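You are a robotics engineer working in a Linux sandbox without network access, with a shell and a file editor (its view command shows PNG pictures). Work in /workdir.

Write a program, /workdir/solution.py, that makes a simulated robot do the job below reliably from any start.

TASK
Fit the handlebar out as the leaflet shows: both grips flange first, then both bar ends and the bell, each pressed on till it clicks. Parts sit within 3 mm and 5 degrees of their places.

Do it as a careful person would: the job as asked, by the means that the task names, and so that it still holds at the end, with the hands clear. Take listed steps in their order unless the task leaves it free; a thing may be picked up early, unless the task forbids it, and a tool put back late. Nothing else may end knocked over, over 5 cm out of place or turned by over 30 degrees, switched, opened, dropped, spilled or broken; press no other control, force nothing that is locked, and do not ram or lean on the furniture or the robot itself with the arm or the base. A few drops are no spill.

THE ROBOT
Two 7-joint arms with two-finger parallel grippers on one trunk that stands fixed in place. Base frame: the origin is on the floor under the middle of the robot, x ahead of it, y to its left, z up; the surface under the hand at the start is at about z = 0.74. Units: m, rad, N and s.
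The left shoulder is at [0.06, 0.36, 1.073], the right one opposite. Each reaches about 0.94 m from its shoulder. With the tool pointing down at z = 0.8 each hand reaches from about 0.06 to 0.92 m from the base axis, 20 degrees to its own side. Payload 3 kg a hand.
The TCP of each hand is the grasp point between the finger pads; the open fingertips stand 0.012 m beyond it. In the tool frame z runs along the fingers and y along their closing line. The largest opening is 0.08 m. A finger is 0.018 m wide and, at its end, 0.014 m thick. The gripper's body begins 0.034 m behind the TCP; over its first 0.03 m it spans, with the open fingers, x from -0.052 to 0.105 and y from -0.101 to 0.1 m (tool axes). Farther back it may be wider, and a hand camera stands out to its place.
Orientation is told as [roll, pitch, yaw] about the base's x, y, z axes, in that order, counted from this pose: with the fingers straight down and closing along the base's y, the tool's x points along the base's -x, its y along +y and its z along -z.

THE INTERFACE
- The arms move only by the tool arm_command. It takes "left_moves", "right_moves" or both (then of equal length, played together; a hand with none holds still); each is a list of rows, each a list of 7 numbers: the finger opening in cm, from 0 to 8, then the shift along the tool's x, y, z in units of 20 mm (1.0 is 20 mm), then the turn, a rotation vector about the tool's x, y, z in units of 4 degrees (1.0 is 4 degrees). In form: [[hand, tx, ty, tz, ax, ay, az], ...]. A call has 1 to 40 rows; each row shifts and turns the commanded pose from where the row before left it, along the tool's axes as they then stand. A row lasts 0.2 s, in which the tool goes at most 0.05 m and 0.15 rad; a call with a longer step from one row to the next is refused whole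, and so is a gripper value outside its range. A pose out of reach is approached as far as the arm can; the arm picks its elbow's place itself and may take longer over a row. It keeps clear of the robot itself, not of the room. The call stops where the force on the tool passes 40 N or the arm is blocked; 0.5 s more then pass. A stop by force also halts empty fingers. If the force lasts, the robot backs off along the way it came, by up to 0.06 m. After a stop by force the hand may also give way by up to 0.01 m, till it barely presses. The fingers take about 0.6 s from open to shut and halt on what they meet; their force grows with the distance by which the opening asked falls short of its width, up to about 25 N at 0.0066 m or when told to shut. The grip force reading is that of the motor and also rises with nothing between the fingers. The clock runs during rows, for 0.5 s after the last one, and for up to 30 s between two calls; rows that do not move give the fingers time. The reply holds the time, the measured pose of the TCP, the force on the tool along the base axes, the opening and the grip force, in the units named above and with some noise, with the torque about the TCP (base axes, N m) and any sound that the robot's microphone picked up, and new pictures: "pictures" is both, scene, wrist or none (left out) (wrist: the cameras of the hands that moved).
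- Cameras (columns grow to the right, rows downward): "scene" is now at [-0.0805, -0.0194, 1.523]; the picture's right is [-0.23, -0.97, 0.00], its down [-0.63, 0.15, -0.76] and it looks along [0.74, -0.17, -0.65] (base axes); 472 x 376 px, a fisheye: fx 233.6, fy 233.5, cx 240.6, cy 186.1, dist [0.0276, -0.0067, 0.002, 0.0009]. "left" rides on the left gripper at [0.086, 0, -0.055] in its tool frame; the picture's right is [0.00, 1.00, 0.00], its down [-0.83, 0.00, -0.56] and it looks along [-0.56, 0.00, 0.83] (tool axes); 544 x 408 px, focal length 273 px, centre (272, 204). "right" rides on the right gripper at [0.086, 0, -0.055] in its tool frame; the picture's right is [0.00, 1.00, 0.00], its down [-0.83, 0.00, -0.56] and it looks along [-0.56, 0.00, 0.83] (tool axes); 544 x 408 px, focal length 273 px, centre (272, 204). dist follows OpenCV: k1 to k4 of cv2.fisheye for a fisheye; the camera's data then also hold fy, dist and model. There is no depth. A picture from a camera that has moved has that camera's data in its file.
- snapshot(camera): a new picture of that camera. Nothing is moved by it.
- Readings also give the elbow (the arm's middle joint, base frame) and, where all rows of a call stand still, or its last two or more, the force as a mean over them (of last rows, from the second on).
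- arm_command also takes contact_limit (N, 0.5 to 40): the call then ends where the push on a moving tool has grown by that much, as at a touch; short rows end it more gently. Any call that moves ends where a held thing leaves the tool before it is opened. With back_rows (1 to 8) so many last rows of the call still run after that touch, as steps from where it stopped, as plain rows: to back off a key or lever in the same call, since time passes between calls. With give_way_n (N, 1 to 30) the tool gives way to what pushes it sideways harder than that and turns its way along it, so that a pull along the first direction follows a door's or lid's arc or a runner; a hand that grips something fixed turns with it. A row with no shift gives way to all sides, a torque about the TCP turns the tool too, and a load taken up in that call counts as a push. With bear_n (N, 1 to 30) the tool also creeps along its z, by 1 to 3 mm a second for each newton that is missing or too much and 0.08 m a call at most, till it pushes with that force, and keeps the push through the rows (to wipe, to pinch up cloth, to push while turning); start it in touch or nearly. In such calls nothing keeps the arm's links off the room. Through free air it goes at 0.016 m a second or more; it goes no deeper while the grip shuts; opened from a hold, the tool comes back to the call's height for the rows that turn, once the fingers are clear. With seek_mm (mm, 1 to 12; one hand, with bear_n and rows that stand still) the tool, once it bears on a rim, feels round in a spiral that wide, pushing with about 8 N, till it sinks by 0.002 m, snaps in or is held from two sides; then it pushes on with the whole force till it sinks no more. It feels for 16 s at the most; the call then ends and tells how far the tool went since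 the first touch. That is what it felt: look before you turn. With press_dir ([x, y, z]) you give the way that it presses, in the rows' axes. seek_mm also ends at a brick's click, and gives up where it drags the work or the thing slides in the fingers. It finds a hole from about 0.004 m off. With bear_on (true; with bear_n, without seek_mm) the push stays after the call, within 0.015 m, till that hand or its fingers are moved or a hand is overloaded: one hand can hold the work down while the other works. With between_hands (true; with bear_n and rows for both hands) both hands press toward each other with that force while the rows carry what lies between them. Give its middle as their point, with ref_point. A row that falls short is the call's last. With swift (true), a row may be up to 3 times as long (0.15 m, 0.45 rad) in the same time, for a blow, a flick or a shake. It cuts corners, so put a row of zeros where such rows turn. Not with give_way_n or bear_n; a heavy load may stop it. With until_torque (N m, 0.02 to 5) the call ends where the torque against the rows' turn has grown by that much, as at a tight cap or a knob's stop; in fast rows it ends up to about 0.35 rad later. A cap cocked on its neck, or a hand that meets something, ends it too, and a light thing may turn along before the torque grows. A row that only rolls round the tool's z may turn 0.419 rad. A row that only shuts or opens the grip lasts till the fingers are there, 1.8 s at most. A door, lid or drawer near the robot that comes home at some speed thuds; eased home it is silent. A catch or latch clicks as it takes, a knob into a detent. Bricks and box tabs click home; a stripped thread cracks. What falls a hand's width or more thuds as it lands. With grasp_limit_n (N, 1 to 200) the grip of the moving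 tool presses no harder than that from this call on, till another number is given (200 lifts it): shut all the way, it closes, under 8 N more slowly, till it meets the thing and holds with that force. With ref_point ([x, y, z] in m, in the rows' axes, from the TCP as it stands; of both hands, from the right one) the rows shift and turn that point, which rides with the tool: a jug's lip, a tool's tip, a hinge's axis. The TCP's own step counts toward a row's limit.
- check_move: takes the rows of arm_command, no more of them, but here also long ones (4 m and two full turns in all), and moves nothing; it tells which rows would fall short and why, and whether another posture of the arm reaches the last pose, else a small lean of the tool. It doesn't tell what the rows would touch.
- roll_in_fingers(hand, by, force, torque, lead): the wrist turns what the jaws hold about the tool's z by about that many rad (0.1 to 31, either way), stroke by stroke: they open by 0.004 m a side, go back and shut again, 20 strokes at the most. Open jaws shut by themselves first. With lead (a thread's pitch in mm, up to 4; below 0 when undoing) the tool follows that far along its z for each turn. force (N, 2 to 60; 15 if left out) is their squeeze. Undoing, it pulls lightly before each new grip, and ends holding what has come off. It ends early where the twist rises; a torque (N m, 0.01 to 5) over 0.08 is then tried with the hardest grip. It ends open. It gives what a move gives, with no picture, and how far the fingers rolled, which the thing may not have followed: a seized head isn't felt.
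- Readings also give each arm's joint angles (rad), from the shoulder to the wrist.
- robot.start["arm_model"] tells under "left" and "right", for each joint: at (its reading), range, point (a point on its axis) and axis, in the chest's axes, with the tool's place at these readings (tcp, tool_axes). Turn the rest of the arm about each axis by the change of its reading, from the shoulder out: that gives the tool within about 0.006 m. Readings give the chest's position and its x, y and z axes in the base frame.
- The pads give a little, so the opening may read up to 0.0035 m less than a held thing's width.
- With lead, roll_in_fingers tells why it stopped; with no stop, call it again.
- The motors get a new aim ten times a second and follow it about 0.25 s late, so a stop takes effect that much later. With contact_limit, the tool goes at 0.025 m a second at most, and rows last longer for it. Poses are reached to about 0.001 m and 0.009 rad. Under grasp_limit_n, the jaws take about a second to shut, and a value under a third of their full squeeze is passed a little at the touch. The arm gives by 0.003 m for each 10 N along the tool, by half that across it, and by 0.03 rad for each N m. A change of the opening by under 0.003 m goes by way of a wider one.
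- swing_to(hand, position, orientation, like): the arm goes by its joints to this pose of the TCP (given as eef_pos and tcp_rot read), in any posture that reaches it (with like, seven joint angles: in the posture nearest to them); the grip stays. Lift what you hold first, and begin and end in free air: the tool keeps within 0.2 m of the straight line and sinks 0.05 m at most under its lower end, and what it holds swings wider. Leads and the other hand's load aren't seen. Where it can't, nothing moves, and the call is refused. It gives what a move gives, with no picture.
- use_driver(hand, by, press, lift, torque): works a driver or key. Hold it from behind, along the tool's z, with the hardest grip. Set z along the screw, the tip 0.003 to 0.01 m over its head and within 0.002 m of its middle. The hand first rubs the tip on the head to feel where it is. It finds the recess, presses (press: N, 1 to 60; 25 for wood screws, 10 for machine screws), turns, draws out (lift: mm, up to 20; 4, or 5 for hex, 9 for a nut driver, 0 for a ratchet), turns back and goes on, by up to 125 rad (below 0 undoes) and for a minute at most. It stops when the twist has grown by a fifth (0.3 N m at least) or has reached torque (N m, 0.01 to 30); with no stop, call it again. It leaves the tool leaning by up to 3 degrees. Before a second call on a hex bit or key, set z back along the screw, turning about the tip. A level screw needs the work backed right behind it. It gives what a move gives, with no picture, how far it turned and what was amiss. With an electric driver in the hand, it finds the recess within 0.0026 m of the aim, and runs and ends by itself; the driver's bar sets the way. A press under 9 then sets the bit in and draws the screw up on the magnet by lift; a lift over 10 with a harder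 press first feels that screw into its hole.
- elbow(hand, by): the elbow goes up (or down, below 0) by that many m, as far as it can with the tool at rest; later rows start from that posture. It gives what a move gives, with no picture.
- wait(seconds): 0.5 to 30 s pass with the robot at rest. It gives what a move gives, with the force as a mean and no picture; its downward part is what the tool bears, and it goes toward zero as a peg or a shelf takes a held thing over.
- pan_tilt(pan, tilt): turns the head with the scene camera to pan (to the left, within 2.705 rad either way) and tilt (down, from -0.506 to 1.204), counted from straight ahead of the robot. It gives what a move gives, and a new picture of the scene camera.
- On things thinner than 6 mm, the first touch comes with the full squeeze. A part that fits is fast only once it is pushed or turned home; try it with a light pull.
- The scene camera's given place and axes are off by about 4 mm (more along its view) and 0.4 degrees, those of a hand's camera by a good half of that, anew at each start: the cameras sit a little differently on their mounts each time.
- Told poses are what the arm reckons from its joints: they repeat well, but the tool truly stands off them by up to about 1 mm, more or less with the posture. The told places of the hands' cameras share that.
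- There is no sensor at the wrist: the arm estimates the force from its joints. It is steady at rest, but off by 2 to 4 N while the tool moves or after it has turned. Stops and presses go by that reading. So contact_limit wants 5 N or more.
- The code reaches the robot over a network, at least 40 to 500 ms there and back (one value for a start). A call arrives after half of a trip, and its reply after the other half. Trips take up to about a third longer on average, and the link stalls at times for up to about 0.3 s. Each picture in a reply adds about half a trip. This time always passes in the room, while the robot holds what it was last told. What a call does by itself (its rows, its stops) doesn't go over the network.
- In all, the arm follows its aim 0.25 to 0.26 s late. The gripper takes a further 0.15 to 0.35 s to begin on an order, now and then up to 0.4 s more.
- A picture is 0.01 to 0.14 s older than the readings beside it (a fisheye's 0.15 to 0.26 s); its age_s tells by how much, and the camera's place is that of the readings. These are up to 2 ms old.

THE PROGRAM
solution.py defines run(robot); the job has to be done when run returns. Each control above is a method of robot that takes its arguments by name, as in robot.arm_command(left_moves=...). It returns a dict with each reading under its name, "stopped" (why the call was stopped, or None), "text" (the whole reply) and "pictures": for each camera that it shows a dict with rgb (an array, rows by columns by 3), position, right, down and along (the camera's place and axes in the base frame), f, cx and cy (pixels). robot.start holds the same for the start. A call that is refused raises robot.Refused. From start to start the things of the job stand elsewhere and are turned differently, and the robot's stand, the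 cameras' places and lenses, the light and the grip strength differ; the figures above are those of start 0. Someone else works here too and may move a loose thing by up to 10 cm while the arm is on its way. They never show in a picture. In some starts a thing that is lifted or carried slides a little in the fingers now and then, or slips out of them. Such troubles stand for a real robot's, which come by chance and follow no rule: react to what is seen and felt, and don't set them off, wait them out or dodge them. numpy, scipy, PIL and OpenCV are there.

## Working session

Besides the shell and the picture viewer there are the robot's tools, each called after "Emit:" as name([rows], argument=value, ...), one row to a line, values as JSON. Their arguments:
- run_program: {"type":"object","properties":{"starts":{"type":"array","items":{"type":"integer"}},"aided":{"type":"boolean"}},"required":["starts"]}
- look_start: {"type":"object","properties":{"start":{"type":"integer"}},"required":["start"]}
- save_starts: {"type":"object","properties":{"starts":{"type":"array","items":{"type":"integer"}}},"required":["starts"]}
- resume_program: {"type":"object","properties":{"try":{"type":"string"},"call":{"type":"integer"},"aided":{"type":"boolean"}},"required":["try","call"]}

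Start 0 reads:
time_s: 0.0
left_eef_pos: [0.5151, 0.1973, 1.1356]
left_tcp_rot: [0.0, -0.002, 0.0]
left_wrist_force: [0.0, 0.0, 0.0]
left_torque: [0.0, 0.0, 0.0]
left_finger_gap: 0.0801
left_finger_force: 0.1
left_joint angles: [0.202, -0.237, 0.129, 2.162, 0.031, 1.213, 0.316]
left_elbow: [0.0631, 0.3491, 1.3991]
right_eef_pos: [0.456, -0.2457, 1.168]
right_tcp_rot: [-0.001, 0.001, 0.002]
right_wrist_force: [0.0, 0.0, 0.0]
right_torque: [0.0, 0.0, 0.0]
right_finger_gap: 0.0801
right_finger_force: 0.1
right_joint angles: [0.143, -0.469, 0.115, 2.292, 0.052, 1.318, 0.232]
right_elbow: [-0.0099, -0.361, 1.3921]
chest position: [0.0, -0.0, 1.073]
chest axes: [[1.0, 0.0004, 0.0], [-0.0004, 1.0, 0.0], [0.0, 0.0, 1.0]]
head pan, tilt: [-0.227, 0.703]
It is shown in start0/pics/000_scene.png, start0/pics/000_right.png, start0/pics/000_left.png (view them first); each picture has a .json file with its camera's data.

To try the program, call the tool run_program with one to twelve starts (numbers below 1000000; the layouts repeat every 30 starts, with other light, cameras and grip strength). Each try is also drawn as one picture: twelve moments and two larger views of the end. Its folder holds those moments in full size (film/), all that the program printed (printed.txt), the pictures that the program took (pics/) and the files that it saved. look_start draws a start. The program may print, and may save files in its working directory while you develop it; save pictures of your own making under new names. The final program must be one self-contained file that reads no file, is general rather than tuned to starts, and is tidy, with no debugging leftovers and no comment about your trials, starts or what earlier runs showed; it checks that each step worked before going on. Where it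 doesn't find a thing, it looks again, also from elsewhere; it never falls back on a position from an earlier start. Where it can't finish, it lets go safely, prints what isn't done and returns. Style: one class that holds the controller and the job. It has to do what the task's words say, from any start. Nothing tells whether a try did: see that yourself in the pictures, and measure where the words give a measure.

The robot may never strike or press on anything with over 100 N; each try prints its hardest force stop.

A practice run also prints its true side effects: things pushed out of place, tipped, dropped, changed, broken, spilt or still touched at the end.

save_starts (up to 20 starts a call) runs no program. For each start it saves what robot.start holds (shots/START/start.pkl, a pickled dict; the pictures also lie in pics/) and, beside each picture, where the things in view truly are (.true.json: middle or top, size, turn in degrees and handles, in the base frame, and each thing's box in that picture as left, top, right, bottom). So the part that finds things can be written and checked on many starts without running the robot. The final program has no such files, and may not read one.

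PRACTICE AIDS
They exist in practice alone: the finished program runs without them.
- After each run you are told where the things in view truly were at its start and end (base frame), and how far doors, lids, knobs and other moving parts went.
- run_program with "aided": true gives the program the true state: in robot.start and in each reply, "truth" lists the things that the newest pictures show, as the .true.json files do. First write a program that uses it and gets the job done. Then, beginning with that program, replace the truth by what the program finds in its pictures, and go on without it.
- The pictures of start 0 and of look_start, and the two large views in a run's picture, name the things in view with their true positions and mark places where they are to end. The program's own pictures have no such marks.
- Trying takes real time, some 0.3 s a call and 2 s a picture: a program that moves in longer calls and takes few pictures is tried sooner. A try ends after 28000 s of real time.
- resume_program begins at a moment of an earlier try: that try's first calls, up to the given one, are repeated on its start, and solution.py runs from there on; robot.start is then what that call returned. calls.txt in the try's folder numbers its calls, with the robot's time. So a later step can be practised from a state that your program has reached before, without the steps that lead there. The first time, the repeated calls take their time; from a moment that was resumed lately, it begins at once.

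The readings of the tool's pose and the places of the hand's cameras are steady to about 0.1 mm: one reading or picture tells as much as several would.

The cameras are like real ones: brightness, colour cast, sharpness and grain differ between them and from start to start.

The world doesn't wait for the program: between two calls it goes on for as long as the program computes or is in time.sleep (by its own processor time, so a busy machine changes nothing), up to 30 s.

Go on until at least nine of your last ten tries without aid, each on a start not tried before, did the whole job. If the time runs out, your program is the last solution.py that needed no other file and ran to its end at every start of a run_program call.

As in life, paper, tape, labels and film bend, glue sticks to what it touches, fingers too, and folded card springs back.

```bash
cd /workdir; ls -laR . | head -50; cat start0/pics/*.json; nproc; free -g; python3 -c "import cv2, scipy, numpy; print(cv2.__version__, scipy.__version__, numpy.__version__)"; pip list 2>/dev/null
```

```text
.:
total 16
drwxr-xr-x  4 agent agent 4096 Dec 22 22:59 .
drwxr-xr-x 22 root  root  4096 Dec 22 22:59 ..
drwxr-xr-x  2 agent agent 4096 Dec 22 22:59 pics
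drwxr-xr-x  3 agent agent 4096 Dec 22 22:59 start0

./pics:
total 8
drwxr-xr-x 2 agent agent 4096 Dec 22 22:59 .
drwxr-xr-x 4 agent agent 4096 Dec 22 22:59 ..

./start0:
total 12
drwxr-xr-x 3 agent agent 4096 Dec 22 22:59 .
drwxr-xr-x 4 agent agent 4096 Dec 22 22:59 ..
drwxr-xr-x 2 agent agent 4096 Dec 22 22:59 pics

./start0/pics:
total 816
drwxr-xr-x 2 agent agent   4096 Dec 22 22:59 .
drwxr-xr-x 3 agent agent   4096 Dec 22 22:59 ..
-rw-r--r-- 1 agent agent    194 Jan  1  1970 000_left.json
-rw-r--r-- 1 agent agent 293682 Jan  1  1970 000_left.png
-rw-r--r-- 1 agent agent    196 Jan  1  1970 000_right.json
-rw-r--r-- 1 agent agent 275985 Jan  1  1970 000_right.png
-rw-r--r-- 1 agent agent    274 Jan  1  1970 000_scene.json
-rw-r--r-- 1 agent agent 239073 Jan  1  1970 000_scene.png
{"position": [0.4295, 0.1965, 1.1903], "right": [0.0016, 1.0, 0.0004], "down": [0.827, -0.0015, 0.5622], "along": [0.5622, -0.0005, -0.827], "f": 273.2, "cx": 272.0, "cy": 204.0, "age_s": 0.017}{"position": [0.3705, -0.2451, 1.2225], "right": [-0.0017, 1.0, -0.001], "down": [0.8282, 0.0019, 0.5605], "along": [0.5605, 0.0001, -0.8282], "f": 273.2, "cx": 272.0, "cy": 204.0, "age_s": 0.046}{"position": [-0.0805, -0.0194, 1.523], "right": [-0.2252, -0.9743, 0.0], "down": [-0.6302, 0.1457, -0.7626], "along": [0.743, -0.1717, -0.6468], "f": 233.6, "cx": 240.6, "cy": 186.1, "fy": 233.5, "dist": [0.0276, -0.0067, 0.002, 0.0009], "model": "fisheye", "age_s": 0.175}2
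               total        used        free      shared  buff/cache   available
Mem:               3           0           3           0           0           3
Swap:              0           0           0
4.12.0 1.16.1 2.3.5
```

View /workdir/start0/pics/000_scene.png

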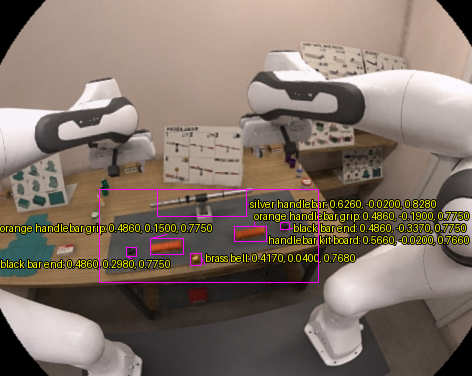

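View /workdir/start0/pics/000_right.png

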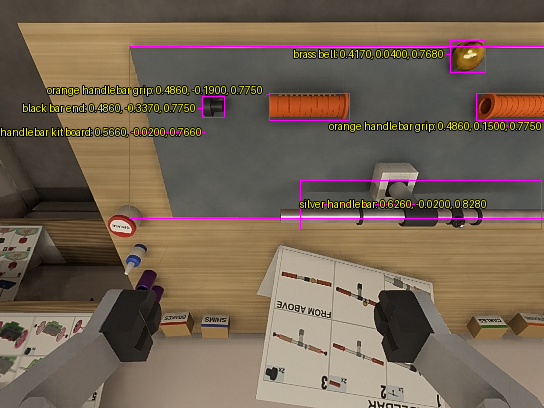

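View /workdir/start0/pics/000_left.png

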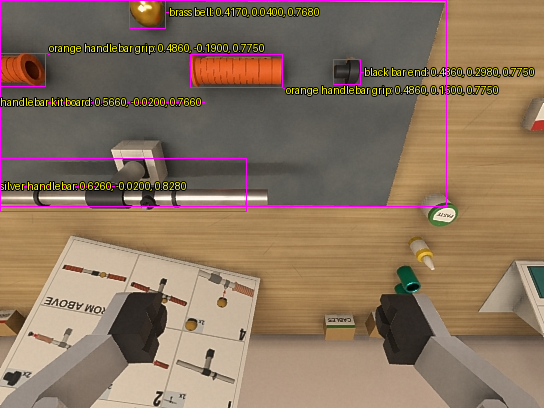

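Emit:
save_starts(starts=[0,1,2,3,4,5,6,7,8,9,10,11,12,13,14])

```text
shots/0: start.pkl, pics/000_scene.true.json, pics/000_right.true.json, pics/000_left.true.json
shots/1: start.pkl, pics/000_scene.true.json, pics/000_right.true.json, pics/000_left.true.json
shots/2: start.pkl, pics/000_scene.true.json, pics/000_right.true.json, pics/000_left.true.json
shots/3: start.pkl, pics/000_scene.true.json, pics/000_right.true.json, pics/000_left.true.json
shots/4: start.pkl, pics/000_scene.true.json, pics/000_right.true.json, pics/000_left.true.json
shots/5: start.pkl, pics/000_scene.true.json, pics/000_right.true.json, pics/000_left.true.json
shots/6: start.pkl, pics/000_scene.true.json, pics/000_right.true.json, pics/000_left.true.json
shots/7: start.pkl, pics/000_scene.true.json, pics/000_right.true.json, pics/000_left.true.json
shots/8: start.pkl, pics/000_scene.true.json, pics/000_right.true.json, pics/000_left.true.json
shots/9: start.pkl, pics/000_scene.true.json, pics/000_right.true.json, pics/000_left.true.json
shots/10: start.pkl, pics/000_scene.true.json, pics/000_right.true.json, pics/000_left.true.json
shots/11: start.pkl, pics/000_scene.true.json, pics/000_right.true.json, pics/000_left.true.json
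shots/12: start.pkl, pics/000_scene.true.json, pics/000_right.true.json, pics/000_left.true.json
shots/13: start.pkl, pics/000_scene.true.json, pics/000_right.true.json, pics/000_left.true.json
shots/14: start.pkl, pics/000_scene.true.json, pics/000_right.true.json, pics/000_left.true.json
```

Emit:
look_start(start=1)

```text
time_s: 0.0
left_eef_pos: [0.54, 0.2801, 1.1846]
left_tcp_rot: [0.0, -0.002, 0.0]
left_wrist_force: [0.0, 0.0, 0.0]
left_torque: [0.0, 0.0, 0.0]
left_finger_gap: 0.0801
left_finger_force: 0.1
left_joint angles: [0.079, -0.237, 0.079, 2.04, 0.019, 1.337, 0.15]
left_elbow: [0.065, 0.3531, 1.399]
right_eef_pos: [0.6453, -0.1647, 1.1731]
right_tcp_rot: [0.0, 0.0, 0.0]
right_wrist_force: [0.0, 0.0, 0.0]
right_torque: [0.0, 0.0, 0.0]
right_finger_gap: 0.0801
right_finger_force: 0.0
right_joint angles: [0.25, 0.175, 0.08, 1.583, -0.014, 1.384, 0.332]
right_elbow: [0.1901, -0.32, 1.3701]
chest position: [0.0001, 0.0, 1.073]
chest axes: [[1.0, 0.0004, 0.0], [-0.0004, 1.0, 0.0], [0.0, 0.0, 1.0]]
head pan, tilt: [0.042, 0.829]
pictures: runs/002_start1/pics/000_scene.png, runs/002_start1/pics/000_right.png, runs/002_start1/pics/000_left.png
```

```bash
cd /workdir; ls -R shots/0 runs; cat shots/0/pics/000_scene.true.json; echo; python3 -c "
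import pickle
s=pickle.load(open('shots/0/start.pkl','rb'))
for k,v in s.items():
    if k=='pictures':
        for c,p in v.items(): print(c,{a:(b.shape if a=='rgb' else b) for a,b in p.items()})
    else: print(k,repr(v))
"
```

```text
runs:
002_start1

runs/002_start1:
pics

runs/002_start1/pics:
000_left.json
000_left.png
000_right.json
000_right.png
000_scene.json
000_scene.png

shots/0:
pics
start.pkl

shots/0/pics:
000_left.json
000_left.png
000_left.true.json
000_right.json
000_right.png
000_right.true.json
000_scene.json
000_scene.png
000_scene.true.json
{"time_s": 0.0, "things": [{"name": "orange handlebar grip", "centre": [0.486, 0.15, 0.775], "size": [0.04, 0.038, 0.12], "yaw": -80.0, "tilt": 90, "foot_top_z": [0.755, 0.795], "box": [150, 238, 183, 254]}, {"name": "black bar end", "centre": [0.486, 0.298, 0.775], "size": [0.031, 0.031, 0.031], "yaw": -90.0, "tilt": 90, "foot_top_z": [0.76, 0.791], "box": [126, 247, 136, 256]}, {"name": "orange handlebar grip", "centre": [0.486, -0.19, 0.775], "size": [0.04, 0.038, 0.12], "yaw": -100.0, "tilt": 90, "foot_top_z": [0.755, 0.795], "box": [234, 226, 266, 241]}, {"name": "black bar end", "centre": [0.486, -0.337, 0.775], "size": [0.031, 0.031, 0.031], "yaw": -90.0, "tilt": 90, "foot_top_z": [0.76, 0.791], "box": [280, 222, 289, 229]}, {"name": "brass bell", "centre": [0.417, 0.04, 0.768], "size": [0.04, 0.04, 0.032], "yaw": 69.0, "tilt": 0, "foot_top_z": [0.752, 0.784], "box": [190, 253, 201, 265]}, {"name": "silver handlebar", "centre": [0.626, -0.02, 0.828], "size": [0.364, 0.034, 0.153], "yaw": -90.0, "tilt": 0, "foot_top_z": [0.752, 0.905], "box": [157, 189, 246, 216]}, {"name": "handlebar kit board", "centre": [0.566, -0.02, 0.766], "size": [0.88, 0.32, 0.052], "yaw": -90.0, "tilt": 0, "foot_top_z": [0.74, 0.792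], "box": [99, 189, 318, 282]}]}
stopped None
text 'time_s: 0.0\nleft_eef_pos: [0.5151, 0.1973, 1.1356]\nleft_tcp_rot: [0.0, -0.002, 0.0]\nleft_wrist_force: [0.0, 0.0, 0.0]\nleft_torque: [0.0, 0.0, 0.0]\nleft_finger_gap: 0.0801\nleft_finger_force: 0.1\nleft_joint angles: [0.202, -0.237, 0.129, 2.162, 0.031, 1.213, 0.316]\nleft_elbow: [0.0631, 0.3491, 1.3991]\nright_eef_pos: [0.456, -0.2457, 1.168]\nright_tcp_rot: [-0.001, 0.001, 0.002]\nright_wrist_force: [0.0, 0.0, 0.0]\nright_torque: [0.0, 0.0, 0.0]\nright_finger_gap: 0.0801\nright_finger_force: 0.1\nright_joint angles: [0.143, -0.469, 0.115, 2.292, 0.052, 1.318, 0.232]\nright_elbow: [-0.0099, -0.361, 1.3921]\nchest position: [0.0, -0.0, 1.073]\nchest axes: [[1.0, 0.0004, 0.0], [-0.0004, 1.0, 0.0], [0.0, 0.0, 1.0]]\nhead pan, tilt: [-0.227, 0.703]'
time_s 0.0
left_eef_pos [0.5151, 0.1973, 1.1356]
left_tcp_rot [0.0, -0.002, 0.0]
left_wrist_force [0.0, 0.0, 0.0]
left_torque [0.0, 0.0, 0.0]
left_finger_gap 0.0801
left_finger_force 0.1
left_joint angles [0.202, -0.237, 0.129, 2.162, 0.031, 1.213, 0.316]
left_elbow [0.0631, 0.3491, 1.3991]
right_eef_pos [0.456, -0.2457, 1.168]
right_tcp_rot [-0.001, 0.001, 0.002]
right_wrist_force [0.0, 0.0, 0.0]
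right_torque [0.0, 0.0, 0.0]
right_finger_gap 0.0801
right_finger_force 0.1
right_joint angles [0.143, -0.469, 0.115, 2.292, 0.052, 1.318, 0.232]
right_elbow [-0.0099, -0.361, 1.3921]
chest position [0.0, -0.0, 1.073]
chest axes [[1.0, 0.0004, 0.0], [-0.0004, 1.0, 0.0], [0.0, 0.0, 1.0]]
head pan, tilt [-0.227, 0.703]
scene {'position': array([-0.0805, -0.0194,  1.523 ]), 'right': array([-0.2252, -0.9743,  0.    ]), 'down': array([-0.6302,  0.1457, -0.7626]), 'along': array([ 0.743 , -0.1717, -0.6468]), 'f': 233.6, 'cx': 240.6, 'cy': 186.1, 'fy': 233.5, 'dist': array([ 0.0276, -0.0067,  0.002 ,  0.0009]), 'model': 'fisheye', 'age_s': 0.175, 'rgb': (376, 472, 3)}
right {'position': array([ 0.3705, -0.2451,  1.2225]), 'right': array([-0.0017,  1.    , -0.001 ]), 'down': array([0.8282, 0.0019, 0.5605]), 'along': array([ 5.605e-01,  1.000e-04, -8.282e-01]), 'f': 273.2, 'cx': 272.0, 'cy': 204.0, 'age_s': 0.046, 'rgb': (408, 544, 3)}
left {'position': array([0.4295, 0.1965, 1.1903]), 'right': array([1.6e-03, 1.0e+00, 4.0e-04]), 'down': array([ 0.827 , -0.0015,  0.5622]), 'along': array([ 5.622e-01, -5.000e-04, -8.270e-01]), 'f': 273.2, 'cx': 272.0, 'cy': 204.0, 'age_s': 0.017, 'rgb': (408, 544, 3)}
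arm_model {'left': {'at': [0.20316, -0.23719, 0.12915, 2.16316, 0.03159, 1.213, 0.3166], 'range': [[-2.86234, 2.86234], [-1.72788, 1.72788], [-2.86234, 2.86234], [0.10472, 3.03687], [-2.86234, 2.86234], [-0.57596, 3.12414], [-3.64774, 2.07694]], 'point': [[0.06, 0.36, 0.0], [0.06, 0.36, 0.0], [-0.0127, 0.375, 0.3072], [0.063, 0.3485, 0.3264], [0.4314, 0.2247, 0.2695], [0.4314, 0.2247, 0.2695], [0.5151, 0.1972, 0.1625]], 'axis': [[0.0, 0.0, -1.0], [0.2018, 0.9794, 0.0], [0.2301, -0.0474, -0.972], [0.3228, 0.946, 0.0303], [-0.8901, 0.2925, 0.3494], [0.3125, 0.9499, 0.0007], [-0.001, -0.0004, 1.0]], 'slides': [False, False, False, False, False, False, False], 'tcp': [0.5152, 0.1972, 0.0625], 'tool_axes': [[-1.0, 0.0012, -0.001], [0.0012, 1.0, 0.0004], [0.001, 0.0004, -1.0]]}, 'right': {'at': [0.14382, -0.4688, 0.11467, 2.29144, 0.05253, 1.31807, 0.23126], 'range': [[-2.86234, 2.86234], [-1.72788, 1.72788], [-2.86234, 2.86234], [0.10472, 3.03687], [-2.86234, 2.86234], [-0.57596, 3.12414], [-3.64774, 2.07694]], 'point': [[0.06, -0.36, 0.0], [0.06, -0.36, 0.0], [-0.0813, -0.3805, 0.2819], [-0.0103, -0.3606, 0.3189], [0.3705, -0.2658, 0.3021], [0.3705, -0.2658, 0.3021], [0.456, -0.2456, 0.195]], 'axis': [[0.0, 0.0, 1.0], [-0.1434, 0.9897, 0.0], [-0.4472, -0.0648, 0.8921], [-0.2435, 0.9685, -0.0517], [0.9418, 0.2233, -0.2514], [-0.231, 0.973, -0.001], [-0.001, -0.0012, -1.0]], 'slides': [False, False, False, False, False, False, False], 'tcp': [0.4559, -0.2458, 0.095], 'tool_axes': [[-1.0, -0.0017, 0.001], [-0.0017, 1.0, -0.0012], [-0.001, -0.0012, -1.0]]}}
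```

View /workdir/runs/002_start1/pics/000_scene.png

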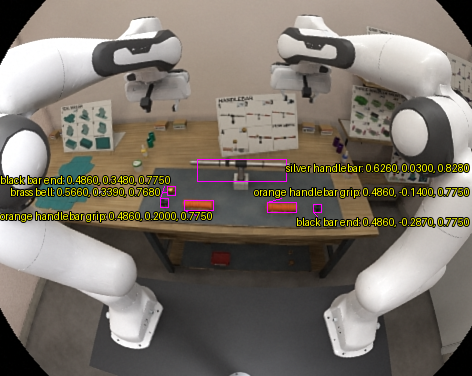

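Emit:
save_starts(starts=[15,16,17,18,19,20,21,22,23,24,25,26,27,28,29])

```text
shots/15: start.pkl, pics/000_scene.true.json, pics/000_right.true.json, pics/000_left.true.json
shots/16: start.pkl, pics/000_scene.true.json, pics/000_right.true.json, pics/000_left.true.json
shots/17: start.pkl, pics/000_scene.true.json, pics/000_right.true.json, pics/000_left.true.json
shots/18: start.pkl, pics/000_scene.true.json, pics/000_right.true.json, pics/000_left.true.json
shots/19: start.pkl, pics/000_scene.true.json, pics/000_right.true.json, pics/000_left.true.json
shots/20: start.pkl, pics/000_scene.true.json, pics/000_right.true.json, pics/000_left.true.json
shots/21: start.pkl, pics/000_scene.true.json, pics/000_right.true.json, pics/000_left.true.json
shots/22: start.pkl, pics/000_scene.true.json, pics/000_right.true.json, pics/000_left.true.json
shots/23: start.pkl, pics/000_scene.true.json, pics/000_right.true.json, pics/000_left.true.json
shots/24: start.pkl, pics/000_scene.true.json, pics/000_right.true.json, pics/000_left.true.json
shots/25: start.pkl, pics/000_scene.true.json, pics/000_right.true.json, pics/000_left.true.json
shots/26: start.pkl, pics/000_scene.true.json, pics/000_right.true.json, pics/000_left.true.json
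shots/27: start.pkl, pics/000_scene.true.json, pics/000_right.true.json, pics/000_left.true.json
shots/28: start.pkl, pics/000_scene.true.json, pics/000_right.true.json, pics/000_left.true.json
shots/29: start.pkl, pics/000_scene.true.json, pics/000_right.true.json, pics/000_left.true.json
```

```bash
cd /workdir; python3 -c "
import json,pickle
for s in range(30):
    th={}
    L=[]
    for c in ['scene','left','right']:
        for t in json.load(open(f'shots/{s}/pics/000_{c}.true.json'))['things']:
            k=(t['name'],tuple(t['centre']))
            if k not in th: th[k]=t
    st=pickle.load(open(f'shots/{s}/start.pkl','rb'))
    print('==',s,st['left_eef_pos'],st['right_eef_pos'],st['chest position'],st['chest axes'][0],st['head pan, tilt'],st['pictures']['left']['f'],st['pictures']['right']['f'],st['pictures']['left']['rgb'].shape,st['pictures']['scene']['rgb'].shape)
    for k,t in sorted(th.items()): print('   ',t['name'],t['centre'],t['size'],t['yaw'],t['tilt'],t['foot_top_z'], {a:b for a,b in t.items() if a not in('name','centre','size','yaw','tilt','foot_top_z','box')})
"
```

```text
== 0 [0.5151, 0.1973, 1.1356] [0.456, -0.2457, 1.168] [0.0, -0.0, 1.073] [1.0, 0.0004, 0.0] [-0.227, 0.703] 273.2 273.2 (408, 544, 3) (376, 472, 3)
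    black bar end [0.486, -0.337, 0.775] [0.031, 0.031, 0.031] -90.0 90 [0.76, 0.791] {}
    black bar end [0.486, 0.298, 0.775] [0.031, 0.031, 0.031] -90.0 90 [0.76, 0.791] {}
    brass bell [0.417, 0.04, 0.768] [0.04, 0.04, 0.032] 69.0 0 [0.752, 0.784] {}
    handlebar kit board [0.566, -0.02, 0.766] [0.88, 0.32, 0.052] -90.0 0 [0.74, 0.792] {}
    orange handlebar grip [0.486, -0.19, 0.775] [0.04, 0.038, 0.12] -100.0 90 [0.755, 0.795] {}
    orange handlebar grip [0.486, 0.15, 0.775] [0.04, 0.038, 0.12] -80.0 90 [0.755, 0.795] {}
    silver handlebar [0.626, -0.02, 0.828] [0.364, 0.034, 0.153] -90.0 0 [0.752, 0.905] {}
== 1 [0.54, 0.2801, 1.1846] [0.6453, -0.1647, 1.1731] [0.0001, 0.0, 1.073] [1.0, 0.0004, 0.0] [0.042, 0.829] 273.2 273.2 (408, 544, 3) (376, 472, 3)
    black bar end [0.486, -0.287, 0.775] [0.031, 0.031, 0.031] -90.0 90 [0.76, 0.791] {}
    black bar end [0.486, 0.348, 0.775] [0.031, 0.031, 0.031] -90.0 90 [0.76, 0.791] {}
    brass bell [0.566, 0.339, 0.768] [0.04, 0.04, 0.032] 174.0 0 [0.752, 0.784] {}
    orange handlebar grip [0.486, -0.14, 0.775] [0.04, 0.038, 0.12] -106.0 90 [0.755, 0.795] {}
    orange handlebar grip [0.486, 0.2, 0.775] [0.04, 0.038, 0.12] -73.0 90 [0.755, 0.795] {}
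    silver handlebar [0.626, 0.03, 0.828] [0.364, 0.034, 0.153] -90.0 0 [0.752, 0.905] {}
== 2 [0.5237, 0.2485, 1.0942] [0.5196, -0.1603, 1.1257] [0.0, -0.0001, 1.0729] [1.0, 0.0, 0.0] [0.002, 0.67] 273.2 273.2 (408, 544, 3) (376, 472, 3)
    black bar end [0.586, -0.287, 0.775] [0.031, 0.031, 0.031] -90.0 90 [0.76, 0.791] {}
    black bar end [0.586, 0.347, 0.775] [0.031, 0.031, 0.031] -90.0 90 [0.76, 0.791] {}
    brass bell [0.602, 0.068, 0.768] [0.04, 0.04, 0.032] 84.0 0 [0.752, 0.784] {}
    handlebar kit board [0.666, 0.03, 0.766] [0.88, 0.32, 0.052] -90.0 0 [0.74, 0.792] {}
    orange handlebar grip [0.586, -0.14, 0.775] [0.04, 0.038, 0.12] -104.0 90 [0.755, 0.795] {}
    orange handlebar grip [0.586, 0.2, 0.775] [0.04, 0.038, 0.12] -76.0 90 [0.755, 0.795] {}
    silver handlebar [0.726, 0.03, 0.828] [0.364, 0.034, 0.153] -90.0 0 [0.752, 0.905] {}
== 3 [0.5573, 0.2242, 1.1873] [0.6388, -0.27, 1.1202] [-0.0001, 0.0, 1.0731] [1.0, 0.0, 0.0] [0.016, 0.682] 273.2 273.2 (408, 544, 3) (376, 472, 3)
    black bar end [0.586, -0.287, 0.775] [0.031, 0.031, 0.031] -90.0 90 [0.76, 0.791] {}
    black bar end [0.586, 0.347, 0.775] [0.031, 0.031, 0.031] -90.0 90 [0.76, 0.791] {}
    brass bell [0.534, 0.058, 0.768] [0.04, 0.04, 0.032] -41.0 0 [0.752, 0.784] {}
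    orange handlebar grip [0.586, -0.14, 0.775] [0.04, 0.038, 0.12] -101.0 90 [0.755, 0.795] {}
    orange handlebar grip [0.586, 0.2, 0.775] [0.04, 0.038, 0.12] -79.0 90 [0.755, 0.795] {}
    silver handlebar [0.726, 0.03, 0.828] [0.364, 0.034, 0.153] -90.0 0 [0.752, 0.905] {}
== 4 [0.5853, 0.1714, 1.1426] [0.5726, -0.2999, 1.0981] [-0.0001, -0.0001, 1.073] [1.0, 0.0, 0.0] [-0.44, 0.375] 273.2 273.2 (408, 544, 3) (376, 472, 3)
    black bar end [0.636, -0.387, 0.775] [0.031, 0.031, 0.031] -90.0 90 [0.76, 0.791] {}
    black bar end [0.636, 0.247, 0.775] [0.031, 0.031, 0.031] -90.0 90 [0.76, 0.791] {}
    brass bell [0.699, 0.134, 0.768] [0.04, 0.04, 0.032] -40.0 0 [0.752, 0.784] {}
    handlebar kit board [0.716, -0.07, 0.766] [0.88, 0.32, 0.052] -90.0 0 [0.74, 0.792] {}
    orange handlebar grip [0.636, -0.24, 0.775] [0.04, 0.038, 0.12] -105.0 90 [0.755, 0.795] {}
    orange handlebar grip [0.636, 0.1, 0.775] [0.04, 0.038, 0.12] -74.0 90 [0.755, 0.795] {}
    silver handlebar [0.776, -0.07, 0.828] [0.364, 0.034, 0.153] -90.0 0 [0.752, 0.905] {}
== 5 [0.6008, 0.3039, 1.1613] [0.5104, -0.1476, 1.1917] [-0.0001, 0.0002, 1.0731] [1.0, 0.0004, 0.0] [-0.007, 0.819] 273.2 273.2 (408, 544, 3) (376, 472, 3)
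    black bar end [0.486, -0.337, 0.775] [0.031, 0.031, 0.031] -90.0 90 [0.76, 0.791] {}
    black bar end [0.486, 0.298, 0.775] [0.031, 0.031, 0.031] -90.0 90 [0.76, 0.791] {}
    brass bell [0.557, 0.159, 0.768] [0.04, 0.04, 0.032] 25.0 0 [0.752, 0.784] {}
    orange handlebar grip [0.486, -0.19, 0.775] [0.04, 0.038, 0.12] -105.0 90 [0.755, 0.795] {}
    orange handlebar grip [0.486, 0.15, 0.775] [0.04, 0.038, 0.12] -74.0 90 [0.755, 0.795] {}
    silver handlebar [0.626, -0.02, 0.828] [0.364, 0.034, 0.153] -90.0 0 [0.752, 0.905] {}
== 6 [0.5036, 0.2221, 1.1371] [0.6446, -0.2085, 1.0849] [-0.0001, 0.0001, 1.0731] [1.0, 0.0004, 0.0] [0.087, 0.592] 273.2 273.2 (408, 544, 3) (376, 472, 3)
    black bar end [0.586, -0.337, 0.775] [0.031, 0.031, 0.031] -90.0 90 [0.76, 0.791] {}
    black bar end [0.586, 0.298, 0.775] [0.031, 0.031, 0.031] -90.0 90 [0.76, 0.791] {}
    brass bell [0.663, 0.257, 0.768] [0.04, 0.04, 0.032] -167.0 0 [0.752, 0.784] {}
    handlebar kit board [0.666, -0.02, 0.766] [0.88, 0.32, 0.052] -90.0 0 [0.74, 0.792] {}
    orange handlebar grip [0.586, -0.19, 0.775] [0.04, 0.038, 0.12] -106.0 90 [0.755, 0.795] {}
    orange handlebar grip [0.586, 0.15, 0.775] [0.04, 0.038, 0.12] -73.0 90 [0.755, 0.795] {}
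    silver handlebar [0.726, -0.02, 0.828] [0.364, 0.034, 0.153] -90.0 0 [0.752, 0.905] {}
== 7 [0.4714, 0.2384, 1.087] [0.5859, -0.2434, 1.1306] [0.0, 0.0001, 1.073] [1.0, 0.0004, 0.0] [0.033, 0.663] 273.2 273.2 (408, 544, 3) (376, 472, 3)
    black bar end [0.636, -0.287, 0.775] [0.031, 0.031, 0.031] -90.0 90 [0.76, 0.791] {}
    black bar end [0.636, 0.348, 0.775] [0.031, 0.031, 0.031] -90.0 90 [0.76, 0.791] {}
    brass bell [0.691, 0.235, 0.768] [0.04, 0.04, 0.032] 6.0 0 [0.752, 0.784] {}
    orange handlebar grip [0.636, -0.14, 0.775] [0.04, 0.038, 0.12] -105.0 90 [0.755, 0.795] {}
    orange handlebar grip [0.636, 0.2, 0.775] [0.04, 0.038, 0.12] -74.0 90 [0.755, 0.795] {}
    silver handlebar [0.776, 0.03, 0.828] [0.364, 0.034, 0.153] -90.0 0 [0.752, 0.905] {}
== 8 [0.5071, 0.3427, 1.1344] [0.3333, -0.0426, 1.1724] [-0.0001, -0.0001, 1.073] [1.0, 0.0, 0.0] [0.511, 0.744] 273.2 273.2 (408, 544, 3) (376, 472, 3)
    black bar end [0.536, -0.237, 0.775] [0.031, 0.031, 0.031] -90.0 90 [0.76, 0.791] {}
    black bar end [0.536, 0.397, 0.775] [0.031, 0.031, 0.031] -90.0 90 [0.76, 0.791] {}
    brass bell [0.618, 0.229, 0.768] [0.04, 0.04, 0.032] 174.0 0 [0.752, 0.784] {}
    orange handlebar grip [0.536, -0.09, 0.775] [0.04, 0.038, 0.12] -106.0 90 [0.755, 0.795] {}
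    orange handlebar grip [0.536, 0.25, 0.775] [0.04, 0.038, 0.12] -74.0 90 [0.755, 0.795] {}
    silver handlebar [0.676, 0.08, 0.828] [0.364, 0.034, 0.153] -90.0 0 [0.752, 0.905] {}
== 9 [0.4944, 0.2348, 1.167] [0.5154, -0.1577, 1.0879] [-0.0, -0.0, 1.0728] [1.0, 0.0, 0.0] [-0.347, 0.597] 273.2 273.2 (408, 544, 3) (376, 472, 3)
    black bar end [0.486, -0.337, 0.775] [0.031, 0.031, 0.031] -90.0 90 [0.76, 0.791] {}
    black bar end [0.486, 0.297, 0.775] [0.031, 0.031, 0.031] -90.0 90 [0.76, 0.791] {}
    brass bell [0.584, 0.219, 0.768] [0.04, 0.04, 0.032] -29.0 0 [0.752, 0.784] {}
    handlebar kit board [0.566, -0.02, 0.766] [0.88, 0.32, 0.052] -90.0 0 [0.74, 0.792] {}
    orange handlebar grip [0.486, -0.19, 0.775] [0.04, 0.038, 0.12] -106.0 90 [0.755, 0.795] {}
    orange handlebar grip [0.486, 0.15, 0.775] [0.04, 0.038, 0.12] -73.0 90 [0.755, 0.795] {}
    silver handlebar [0.626, -0.02, 0.828] [0.364, 0.034, 0.153] -90.0 0 [0.752, 0.905] {}
== 10 [0.6431, 0.1743, 1.1499] [0.5389, -0.3374, 1.1117] [-0.0001, -0.0001, 1.0731] [1.0, 0.0, 0.0] [-0.11, 0.867] 273.2 273.2 (408, 544, 3) (376, 472, 3)
    black bar end [0.486, -0.437, 0.775] [0.031, 0.031, 0.031] -90.0 90 [0.76, 0.791] {}
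    black bar end [0.486, 0.197, 0.775] [0.031, 0.031, 0.031] -90.0 90 [0.76, 0.791] {}
    brass bell [0.409, 0.002, 0.768] [0.04, 0.04, 0.032] 121.0 0 [0.752, 0.784] {}
    handlebar kit board [0.566, -0.12, 0.766] [0.88, 0.32, 0.052] -90.0 0 [0.74, 0.792] {}
    orange handlebar grip [0.486, -0.29, 0.775] [0.04, 0.038, 0.12] -100.0 90 [0.755, 0.795] {}
    orange handlebar grip [0.486, 0.05, 0.775] [0.04, 0.038, 0.12] -80.0 90 [0.755, 0.795] {}
    silver handlebar [0.626, -0.12, 0.828] [0.364, 0.034, 0.153] -90.0 0 [0.752, 0.905] {}
== 11 [0.5567, 0.2197, 1.1907] [0.5348, -0.1452, 1.1376] [-0.0001, -0.0, 1.073] [1.0, 0.0, 0.0] [0.075, 0.649] 273.2 273.2 (408, 544, 3) (376, 472, 3)
    black bar end [0.536, -0.287, 0.775] [0.031, 0.031, 0.031] -90.0 90 [0.76, 0.791] {}
    black bar end [0.536, 0.347, 0.775] [0.031, 0.031, 0.031] -90.0 90 [0.76, 0.791] {}
    brass bell [0.476, 0.069, 0.768] [0.04, 0.04, 0.032] -21.0 0 [0.752, 0.784] {}
    handlebar kit board [0.616, 0.03, 0.766] [0.88, 0.32, 0.052] -90.0 0 [0.74, 0.792] {}
    orange handlebar grip [0.536, -0.14, 0.775] [0.04, 0.038, 0.12] -101.0 90 [0.755, 0.795] {}
    orange handlebar grip [0.536, 0.2, 0.775] [0.04, 0.038, 0.12] -79.0 90 [0.755, 0.795] {}
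    silver handlebar [0.676, 0.03, 0.828] [0.364, 0.034, 0.153] -90.0 0 [0.752, 0.905] {}
== 12 [0.458, 0.2651, 1.0865] [0.6351, -0.1235, 1.1749] [0.0002, -0.0001, 1.073] [1.0, 0.0004, 0.0] [-0.272, 0.347] 273.2 273.2 (408, 544, 3) (376, 472, 3)
    black bar end [0.636, -0.237, 0.775] [0.031, 0.031, 0.031] -90.0 90 [0.76, 0.791] {}
    black bar end [0.636, 0.398, 0.775] [0.031, 0.031, 0.031] -90.0 90 [0.76, 0.791] {}
    brass bell [0.693, 0.319, 0.768] [0.04, 0.04, 0.032] -5.0 0 [0.752, 0.784] {}
    orange handlebar grip [0.636, -0.09, 0.775] [0.04, 0.038, 0.12] -105.0 90 [0.755, 0.795] {}
    orange handlebar grip [0.636, 0.25, 0.775] [0.04, 0.038, 0.12] -74.0 90 [0.755, 0.795] {}
    silver handlebar [0.776, 0.08, 0.828] [0.364, 0.034, 0.153] -90.0 0 [0.752, 0.905] {}
== 13 [0.5738, 0.2346, 1.1753] [0.4844, -0.1883, 1.1601] [0.0, -0.0001, 1.0731] [1.0, 0.0004, 0.0] [0.084, 0.908] 273.2 273.2 (408, 544, 3) (376, 472, 3)
    black bar end [0.586, -0.387, 0.775] [0.031, 0.031, 0.031] -90.0 90 [0.76, 0.791] {}
    black bar end [0.586, 0.248, 0.775] [0.031, 0.031, 0.031] -90.0 90 [0.76, 0.791] {}
    brass bell [0.548, 0.192, 0.768] [0.04, 0.04, 0.032] -1.0 0 [0.752, 0.784] {}
    orange handlebar grip [0.586, -0.24, 0.775] [0.04, 0.038, 0.12] -101.0 90 [0.755, 0.795] {}
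    orange handlebar grip [0.586, 0.1, 0.775] [0.04, 0.038, 0.12] -78.0 90 [0.755, 0.795] {}
    silver handlebar [0.726, -0.07, 0.828] [0.364, 0.034, 0.153] -90.0 0 [0.752, 0.905] {}
== 14 [0.5396, 0.2043, 1.1054] [0.5531, -0.2902, 1.112] [-0.0, -0.0001, 1.0731] [1.0, 0.0, 0.0] [0.096, 0.871] 273.2 273.2 (408, 544, 3) (376, 472, 3)
    black bar end [0.536, -0.337, 0.775] [0.031, 0.031, 0.031] -90.0 90 [0.76, 0.791] {}
    black bar end [0.536, 0.297, 0.775] [0.031, 0.031, 0.031] -90.0 90 [0.76, 0.791] {}
    brass bell [0.621, 0.079, 0.768] [0.04, 0.04, 0.032] -105.0 0 [0.752, 0.784] {}
    handlebar kit board [0.616, -0.02, 0.766] [0.88, 0.32, 0.052] -90.0 0 [0.74, 0.792] {}
    orange handlebar grip [0.536, -0.19, 0.775] [0.04, 0.038, 0.12] -106.0 90 [0.755, 0.795] {}
    orange handlebar grip [0.536, 0.15, 0.775] [0.04, 0.038, 0.12] -73.0 90 [0.755, 0.795] {}
    silver handlebar [0.676, -0.02, 0.828] [0.364, 0.034, 0.153] -90.0 0 [0.752, 0.905] {}
== 15 [0.5907, 0.1959, 1.1877] [0.6053, -0.303, 1.0907] [-0.0001, -0.0001, 1.0731] [1.0, 0.0004, 0.0] [-0.333, 0.504] 273.2 273.2 (408, 544, 3) (376, 472, 3)
    black bar end [0.586, -0.437, 0.775] [0.031, 0.031, 0.031] -90.0 90 [0.76, 0.791] {}
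    black bar end [0.586, 0.198, 0.775] [0.031, 0.031, 0.031] -90.0 90 [0.76, 0.791] {}
    brass bell [0.663, 0.059, 0.768] [0.04, 0.04, 0.032] 13.0 0 [0.752, 0.784] {}
    handlebar kit board [0.666, -0.12, 0.766] [0.88, 0.32, 0.052] -90.0 0 [0.74, 0.792] {}
    orange handlebar grip [0.586, -0.29, 0.775] [0.04, 0.038, 0.12] -106.0 90 [0.755, 0.795] {}
    orange handlebar grip [0.586, 0.05, 0.775] [0.04, 0.038, 0.12] -74.0 90 [0.755, 0.795] {}
    silver handlebar [0.726, -0.12, 0.828] [0.364, 0.034, 0.153] -90.0 0 [0.752, 0.905] {}
== 16 [0.5413, 0.2571, 1.1406] [0.5591, -0.231, 1.1664] [-0.0001, 0.0001, 1.0731] [1.0, 0.0, 0.0] [-0.007, 0.798] 273.2 273.2 (408, 544, 3) (376, 472, 3)
    black bar end [0.586, -0.387, 0.775] [0.031, 0.031, 0.031] -90.0 90 [0.76, 0.791] {}
    black bar end [0.586, 0.247, 0.775] [0.031, 0.031, 0.031] -90.0 90 [0.76, 0.791] {}
    brass bell [0.655, 0.153, 0.768] [0.04, 0.04, 0.032] -175.0 0 [0.752, 0.784] {}
    orange handlebar grip [0.586, -0.24, 0.775] [0.04, 0.038, 0.12] -105.0 90 [0.755, 0.795] {}
    orange handlebar grip [0.586, 0.1, 0.775] [0.04, 0.038, 0.12] -74.0 90 [0.755, 0.795] {}
    silver handlebar [0.726, -0.07, 0.828] [0.364, 0.034, 0.153] -90.0 0 [0.752, 0.905] {}
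== 17 [0.4866, 0.2458, 1.1517] [0.5701, -0.2141, 1.1613] [0.0001, 0.0001, 1.073] [1.0, 0.0, 0.0] [0.127, 0.824] 273.2 273.2 (408, 544, 3) (376, 472, 3)
    black bar end [0.636, -0.337, 0.775] [0.031, 0.031, 0.031] -90.0 90 [0.76, 0.791] {}
    black bar end [0.636, 0.297, 0.775] [0.031, 0.031, 0.031] -90.0 90 [0.76, 0.791] {}
    brass bell [0.69, 0.028, 0.768] [0.04, 0.04, 0.032] 156.0 0 [0.752, 0.784] {}
    orange handlebar grip [0.636, -0.19, 0.775] [0.04, 0.038, 0.12] -105.0 90 [0.755, 0.795] {}
    orange handlebar grip [0.636, 0.15, 0.775] [0.04, 0.038, 0.12] -75.0 90 [0.755, 0.795] {}
    silver handlebar [0.776, -0.02, 0.828] [0.364, 0.034, 0.153] -90.0 0 [0.752, 0.905] {}
== 18 [0.6617, 0.1547, 1.166] [0.5053, -0.2895, 1.1547] [0.0001, 0.0002, 1.0731] [1.0, 0.0004, 0.0] [-0.047, 0.639] 273.2 273.2 (408, 544, 3) (376, 472, 3)
    black bar end [0.636, -0.437, 0.775] [0.031, 0.031, 0.031] -90.0 90 [0.76, 0.791] {}
    black bar end [0.636, 0.198, 0.775] [0.031, 0.031, 0.031] -90.0 90 [0.76, 0.791] {}
    brass bell [0.665, -0.077, 0.768] [0.04, 0.04, 0.032] 75.0 0 [0.752, 0.784] {}
    orange handlebar grip [0.636, -0.29, 0.775] [0.04, 0.038, 0.12] -104.0 90 [0.755, 0.795] {}
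    orange handlebar grip [0.636, 0.05, 0.775] [0.04, 0.038, 0.12] -76.0 90 [0.755, 0.795] {}
    silver handlebar [0.776, -0.12, 0.828] [0.364, 0.034, 0.153] -90.0 0 [0.752, 0.905] {}
== 19 [0.6414, 0.1658, 1.1256] [0.5665, -0.3207, 1.1909] [-0.0001, 0.0001, 1.073] [1.0, 0.0, 0.0] [0.3, 0.86] 273.2 273.2 (408, 544, 3) (376, 472, 3)
    black bar end [0.586, -0.437, 0.775] [0.031, 0.031, 0.031] -90.0 90 [0.76, 0.791] {}
    black bar end [0.586, 0.197, 0.775] [0.031, 0.031, 0.031] -90.0 90 [0.76, 0.791] {}
    brass bell [0.646, -0.101, 0.768] [0.04, 0.04, 0.032] 147.0 0 [0.752, 0.784] {}
    orange handlebar grip [0.586, -0.29, 0.775] [0.04, 0.038, 0.12] -105.0 90 [0.755, 0.795] {}
    orange handlebar grip [0.586, 0.05, 0.775] [0.04, 0.038, 0.12] -75.0 90 [0.755, 0.795] {}
    silver handlebar [0.726, -0.12, 0.828] [0.364, 0.034, 0.153] -90.0 0 [0.752, 0.905] {}
== 20 [0.4767, 0.2782, 1.1065] [0.4895, -0.1768, 1.1005] [-0.0002, -0.0001, 1.0729] [1.0, 0.0, 0.0] [0.017, 0.799] 273.2 273.2 (408, 544, 3) (376, 472, 3)
    black bar end [0.586, -0.287, 0.775] [0.031, 0.031, 0.031] -90.0 90 [0.76, 0.791] {}
    black bar end [0.586, 0.347, 0.775] [0.031, 0.031, 0.031] -90.0 90 [0.76, 0.791] {}
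    brass bell [0.61, 0.09, 0.768] [0.04, 0.04, 0.032] -20.0 0 [0.752, 0.784] {}
    handlebar kit board [0.666, 0.03, 0.766] [0.88, 0.32, 0.052] -90.0 0 [0.74, 0.792] {}
    orange handlebar grip [0.586, -0.14, 0.775] [0.04, 0.038, 0.12] -104.0 90 [0.755, 0.795] {}
    orange handlebar grip [0.586, 0.2, 0.775] [0.04, 0.038, 0.12] -76.0 90 [0.755, 0.795] {}
    silver handlebar [0.726, 0.03, 0.828] [0.364, 0.034, 0.153] -90.0 0 [0.752, 0.905] {}
== 21 [0.6398, 0.2308, 1.1824] [0.6165, -0.3189, 1.1023] [-0.0002, 0.0, 1.073] [1.0, 0.0004, 0.0] [0.22, 0.318] 273.2 273.2 (408, 544, 3) (376, 472, 3)
    black bar end [0.636, -0.337, 0.775] [0.031, 0.031, 0.031] -90.0 90 [0.76, 0.791] {}
    black bar end [0.636, 0.298, 0.775] [0.031, 0.031, 0.031] -90.0 90 [0.76, 0.791] {}
    brass bell [0.675, 0.043, 0.768] [0.04, 0.04, 0.032] -96.0 0 [0.752, 0.784] {}
    orange handlebar grip [0.636, -0.19, 0.775] [0.04, 0.038, 0.12] -104.0 90 [0.755, 0.795] {}
    orange handlebar grip [0.636, 0.15, 0.775] [0.04, 0.038, 0.12] -75.0 90 [0.755, 0.795] {}
    silver handlebar [0.776, -0.02, 0.828] [0.364, 0.034, 0.153] -90.0 0 [0.752, 0.905] {}
== 22 [0.5422, 0.2407, 1.1153] [0.4847, -0.2574, 1.1453] [0.0001, -0.0, 1.0731] [1.0, 0.0, 0.0] [-0.005, 0.71] 273.2 273.2 (408, 544, 3) (376, 472, 3)
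    black bar end [0.636, -0.337, 0.775] [0.031, 0.031, 0.031] -90.0 90 [0.76, 0.791] {}
    black bar end [0.636, 0.297, 0.775] [0.031, 0.031, 0.031] -90.0 90 [0.76, 0.791] {}
    brass bell [0.592, 0.012, 0.768] [0.04, 0.04, 0.032] 58.0 0 [0.752, 0.784] {}
    orange handlebar grip [0.636, -0.19, 0.775] [0.04, 0.038, 0.12] -101.0 90 [0.755, 0.795] {}
    orange handlebar grip [0.636, 0.15, 0.775] [0.04, 0.038, 0.12] -79.0 90 [0.755, 0.795] {}
    silver handlebar [0.776, -0.02, 0.828] [0.364, 0.034, 0.153] -90.0 0 [0.752, 0.905] {}
== 23 [0.4243, 0.2932, 1.1301] [0.6174, -0.1146, 1.1856] [0.0001, -0.0001, 1.073] [1.0, 0.0004, 0.0] [-0.276, 0.524] 273.2 273.2 (408, 544, 3) (376, 472, 3)
    black bar end [0.586, -0.287, 0.775] [0.031, 0.031, 0.031] -90.0 90 [0.76, 0.791] {}
    black bar end [0.586, 0.348, 0.775] [0.031, 0.031, 0.031] -90.0 90 [0.76, 0.791] {}
    brass bell [0.488, 0.275, 0.761] [0.04, 0.04, 0.032] 13.0 24 [0.737, 0.786] {}
    orange handlebar grip [0.586, -0.14, 0.775] [0.04, 0.038, 0.12] -152.0 90 [0.755, 0.795] {}
    orange handlebar grip [0.586, 0.2, 0.775] [0.04, 0.038, 0.12] -24.0 90 [0.755, 0.795] {}
    silver handlebar [0.726, 0.03, 0.828] [0.364, 0.034, 0.153] -90.0 0 [0.752, 0.905] {}
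== 24 [0.5741, 0.2648, 1.1823] [0.5109, -0.1829, 1.1496] [0.0001, 0.0001, 1.0729] [1.0, 0.0004, 0.0] [0.344, 0.565] 273.2 273.2 (408, 544, 3) (376, 472, 3)
    black bar end [0.536, -0.337, 0.775] [0.031, 0.031, 0.031] -90.0 90 [0.76, 0.791] {}
    black bar end [0.536, 0.298, 0.775] [0.031, 0.031, 0.031] -90.0 90 [0.76, 0.791] {}
    brass bell [0.598, 0.06, 0.768] [0.04, 0.04, 0.032] 106.0 0 [0.752, 0.784] {}
    handlebar kit board [0.616, -0.02, 0.766] [0.88, 0.32, 0.052] -90.0 0 [0.74, 0.792] {}
    orange handlebar grip [0.536, -0.19, 0.775] [0.04, 0.038, 0.12] -105.0 90 [0.755, 0.795] {}
    orange handlebar grip [0.536, 0.15, 0.775] [0.04, 0.038, 0.12] -74.0 90 [0.755, 0.795] {}
    silver handlebar [0.676, -0.02, 0.828] [0.364, 0.034, 0.153] -90.0 0 [0.752, 0.905] {}
== 25 [0.5628, 0.1395, 1.146] [0.5228, -0.2673, 1.0954] [-0.0, -0.0, 1.0732] [1.0, 0.0004, 0.0] [-0.161, 0.539] 273.2 273.2 (408, 544, 3) (376, 472, 3)
    black bar end [0.636, -0.437, 0.775] [0.031, 0.031, 0.031] -90.0 90 [0.76, 0.791] {}
    black bar end [0.636, 0.198, 0.775] [0.031, 0.031, 0.031] -90.0 90 [0.76, 0.791] {}
    brass bell [0.7, -0.039, 0.768] [0.04, 0.04, 0.032] -175.0 0 [0.752, 0.784] {}
    handlebar kit board [0.716, -0.12, 0.766] [0.88, 0.32, 0.052] -90.0 0 [0.74, 0.792] {}
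    orange handlebar grip [0.636, -0.29, 0.775] [0.04, 0.038, 0.12] -105.0 90 [0.755, 0.795] {}
    orange handlebar grip [0.636, 0.05, 0.775] [0.04, 0.038, 0.12] -74.0 90 [0.755, 0.795] {}
    silver handlebar [0.776, -0.12, 0.828] [0.364, 0.034, 0.153] -90.0 0 [0.752, 0.905] {}
== 26 [0.5514, 0.2911, 1.1667] [0.5256, -0.1769, 1.0848] [0.0, 0.0001, 1.0732] [1.0, 0.0, 0.0] [0.136, 0.89] 273.2 273.2 (408, 544, 3) (376, 472, 3)
    black bar end [0.486, -0.287, 0.775] [0.031, 0.031, 0.031] -90.0 90 [0.76, 0.791] {}
    black bar end [0.486, 0.347, 0.775] [0.031, 0.031, 0.031] -90.0 90 [0.76, 0.791] {}
    brass bell [0.566, 0.078, 0.768] [0.04, 0.04, 0.032] 28.0 0 [0.752, 0.784] {}
    handlebar kit board [0.566, 0.03, 0.766] [0.88, 0.32, 0.052] -90.0 0 [0.74, 0.792] {}
    orange handlebar grip [0.486, -0.14, 0.775] [0.04, 0.038, 0.12] -106.0 90 [0.755, 0.795] {}
    orange handlebar grip [0.486, 0.2, 0.775] [0.04, 0.038, 0.12] -74.0 90 [0.755, 0.795] {}
    silver handlebar [0.626, 0.03, 0.828] [0.364, 0.034, 0.153] -90.0 0 [0.752, 0.905] {}
== 27 [0.5566, 0.1424, 1.1484] [0.5355, -0.3339, 1.1364] [-0.0, 0.0, 1.0731] [1.0, 0.0004, 0.0] [-0.045, 0.745] 273.2 273.2 (408, 544, 3) (376, 472, 3)
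    black bar end [0.636, -0.437, 0.775] [0.031, 0.031, 0.031] -90.0 90 [0.76, 0.791] {}
    black bar end [0.636, 0.198, 0.775] [0.031, 0.031, 0.031] -90.0 90 [0.76, 0.791] {}
    brass bell [0.647, -0.071, 0.768] [0.04, 0.04, 0.032] 34.0 0 [0.752, 0.784] {}
    orange handlebar grip [0.636, -0.29, 0.775] [0.04, 0.038, 0.12] -103.0 90 [0.755, 0.795] {}
    orange handlebar grip [0.636, 0.05, 0.775] [0.04, 0.038, 0.12] -76.0 90 [0.755, 0.795] {}
    silver handlebar [0.776, -0.12, 0.828] [0.364, 0.034, 0.153] -90.0 0 [0.752, 0.905] {}
== 28 [0.4918, 0.1557, 1.1527] [0.5506, -0.3129, 1.1909] [0.0, 0.0, 1.0729] [1.0, 0.0, 0.0] [-0.009, 0.803] 273.2 273.2 (408, 544, 3) (376, 472, 3)
    black bar end [0.636, -0.437, 0.775] [0.031, 0.031, 0.031] -90.0 90 [0.76, 0.791] {}
    black bar end [0.636, 0.197, 0.775] [0.031, 0.031, 0.031] -90.0 90 [0.76, 0.791] {}
    brass bell [0.565, 0.23, 0.768] [0.04, 0.04, 0.032] -52.0 0 [0.752, 0.784] {}
    orange handlebar grip [0.636, -0.29, 0.775] [0.04, 0.038, 0.12] -100.0 90 [0.755, 0.795] {}
    orange handlebar grip [0.636, 0.05, 0.775] [0.04, 0.038, 0.12] -79.0 90 [0.755, 0.795] {}
== 29 [0.5842, 0.1664, 1.1005] [0.5359, -0.2448, 1.0912] [-0.0002, -0.0, 1.0731] [1.0, 0.0, 0.0] [0.206, 0.881] 273.2 273.2 (408, 544, 3) (376, 472, 3)
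    black bar end [0.636, -0.387, 0.775] [0.031, 0.031, 0.031] -90.0 90 [0.76, 0.791] {}
    black bar end [0.636, 0.247, 0.775] [0.031, 0.031, 0.031] -90.0 90 [0.76, 0.791] {}
    brass bell [0.716, 0.001, 0.768] [0.04, 0.04, 0.032] -39.0 0 [0.752, 0.784] {}
    handlebar kit board [0.716, -0.07, 0.766] [0.88, 0.32, 0.052] -90.0 0 [0.74, 0.792] {}
    orange handlebar grip [0.636, -0.24, 0.775] [0.04, 0.038, 0.12] -106.0 90 [0.755, 0.795] {}
    orange handlebar grip [0.636, 0.1, 0.775] [0.04, 0.038, 0.12] -74.0 90 [0.755, 0.795] {}
    silver handlebar [0.776, -0.07, 0.828] [0.364, 0.034, 0.153] -90.0 0 [0.752, 0.905] {}
```

```bash
cd /workdir; mkdir -p tmp; python3 -c "
import pickle, numpy as np, cv2
ims=[]
for s in [0,2,23,28]:
    st=pickle.load(open(f'shots/{s}/start.pkl','rb'))
    ims.append(np.hstack([st['pictures']['right']['rgb'],st['pictures']['left']['rgb']]))
cv2.imwrite('tmp/a.png',cv2.resize(np.vstack(ims),None,fx=1.2,fy=1.2)[:,:,::-1])
st=pickle.load(open(f'shots/0/start.pkl','rb'))
cv2.imwrite('tmp/b.png',cv2.resize(st['pictures']['scene']['rgb'][100:300,90:340],None,fx=5,fy=5,interpolation=cv2.INTER_CUBIC)[:,:,::-1])
"
```

```text
(no output)
```

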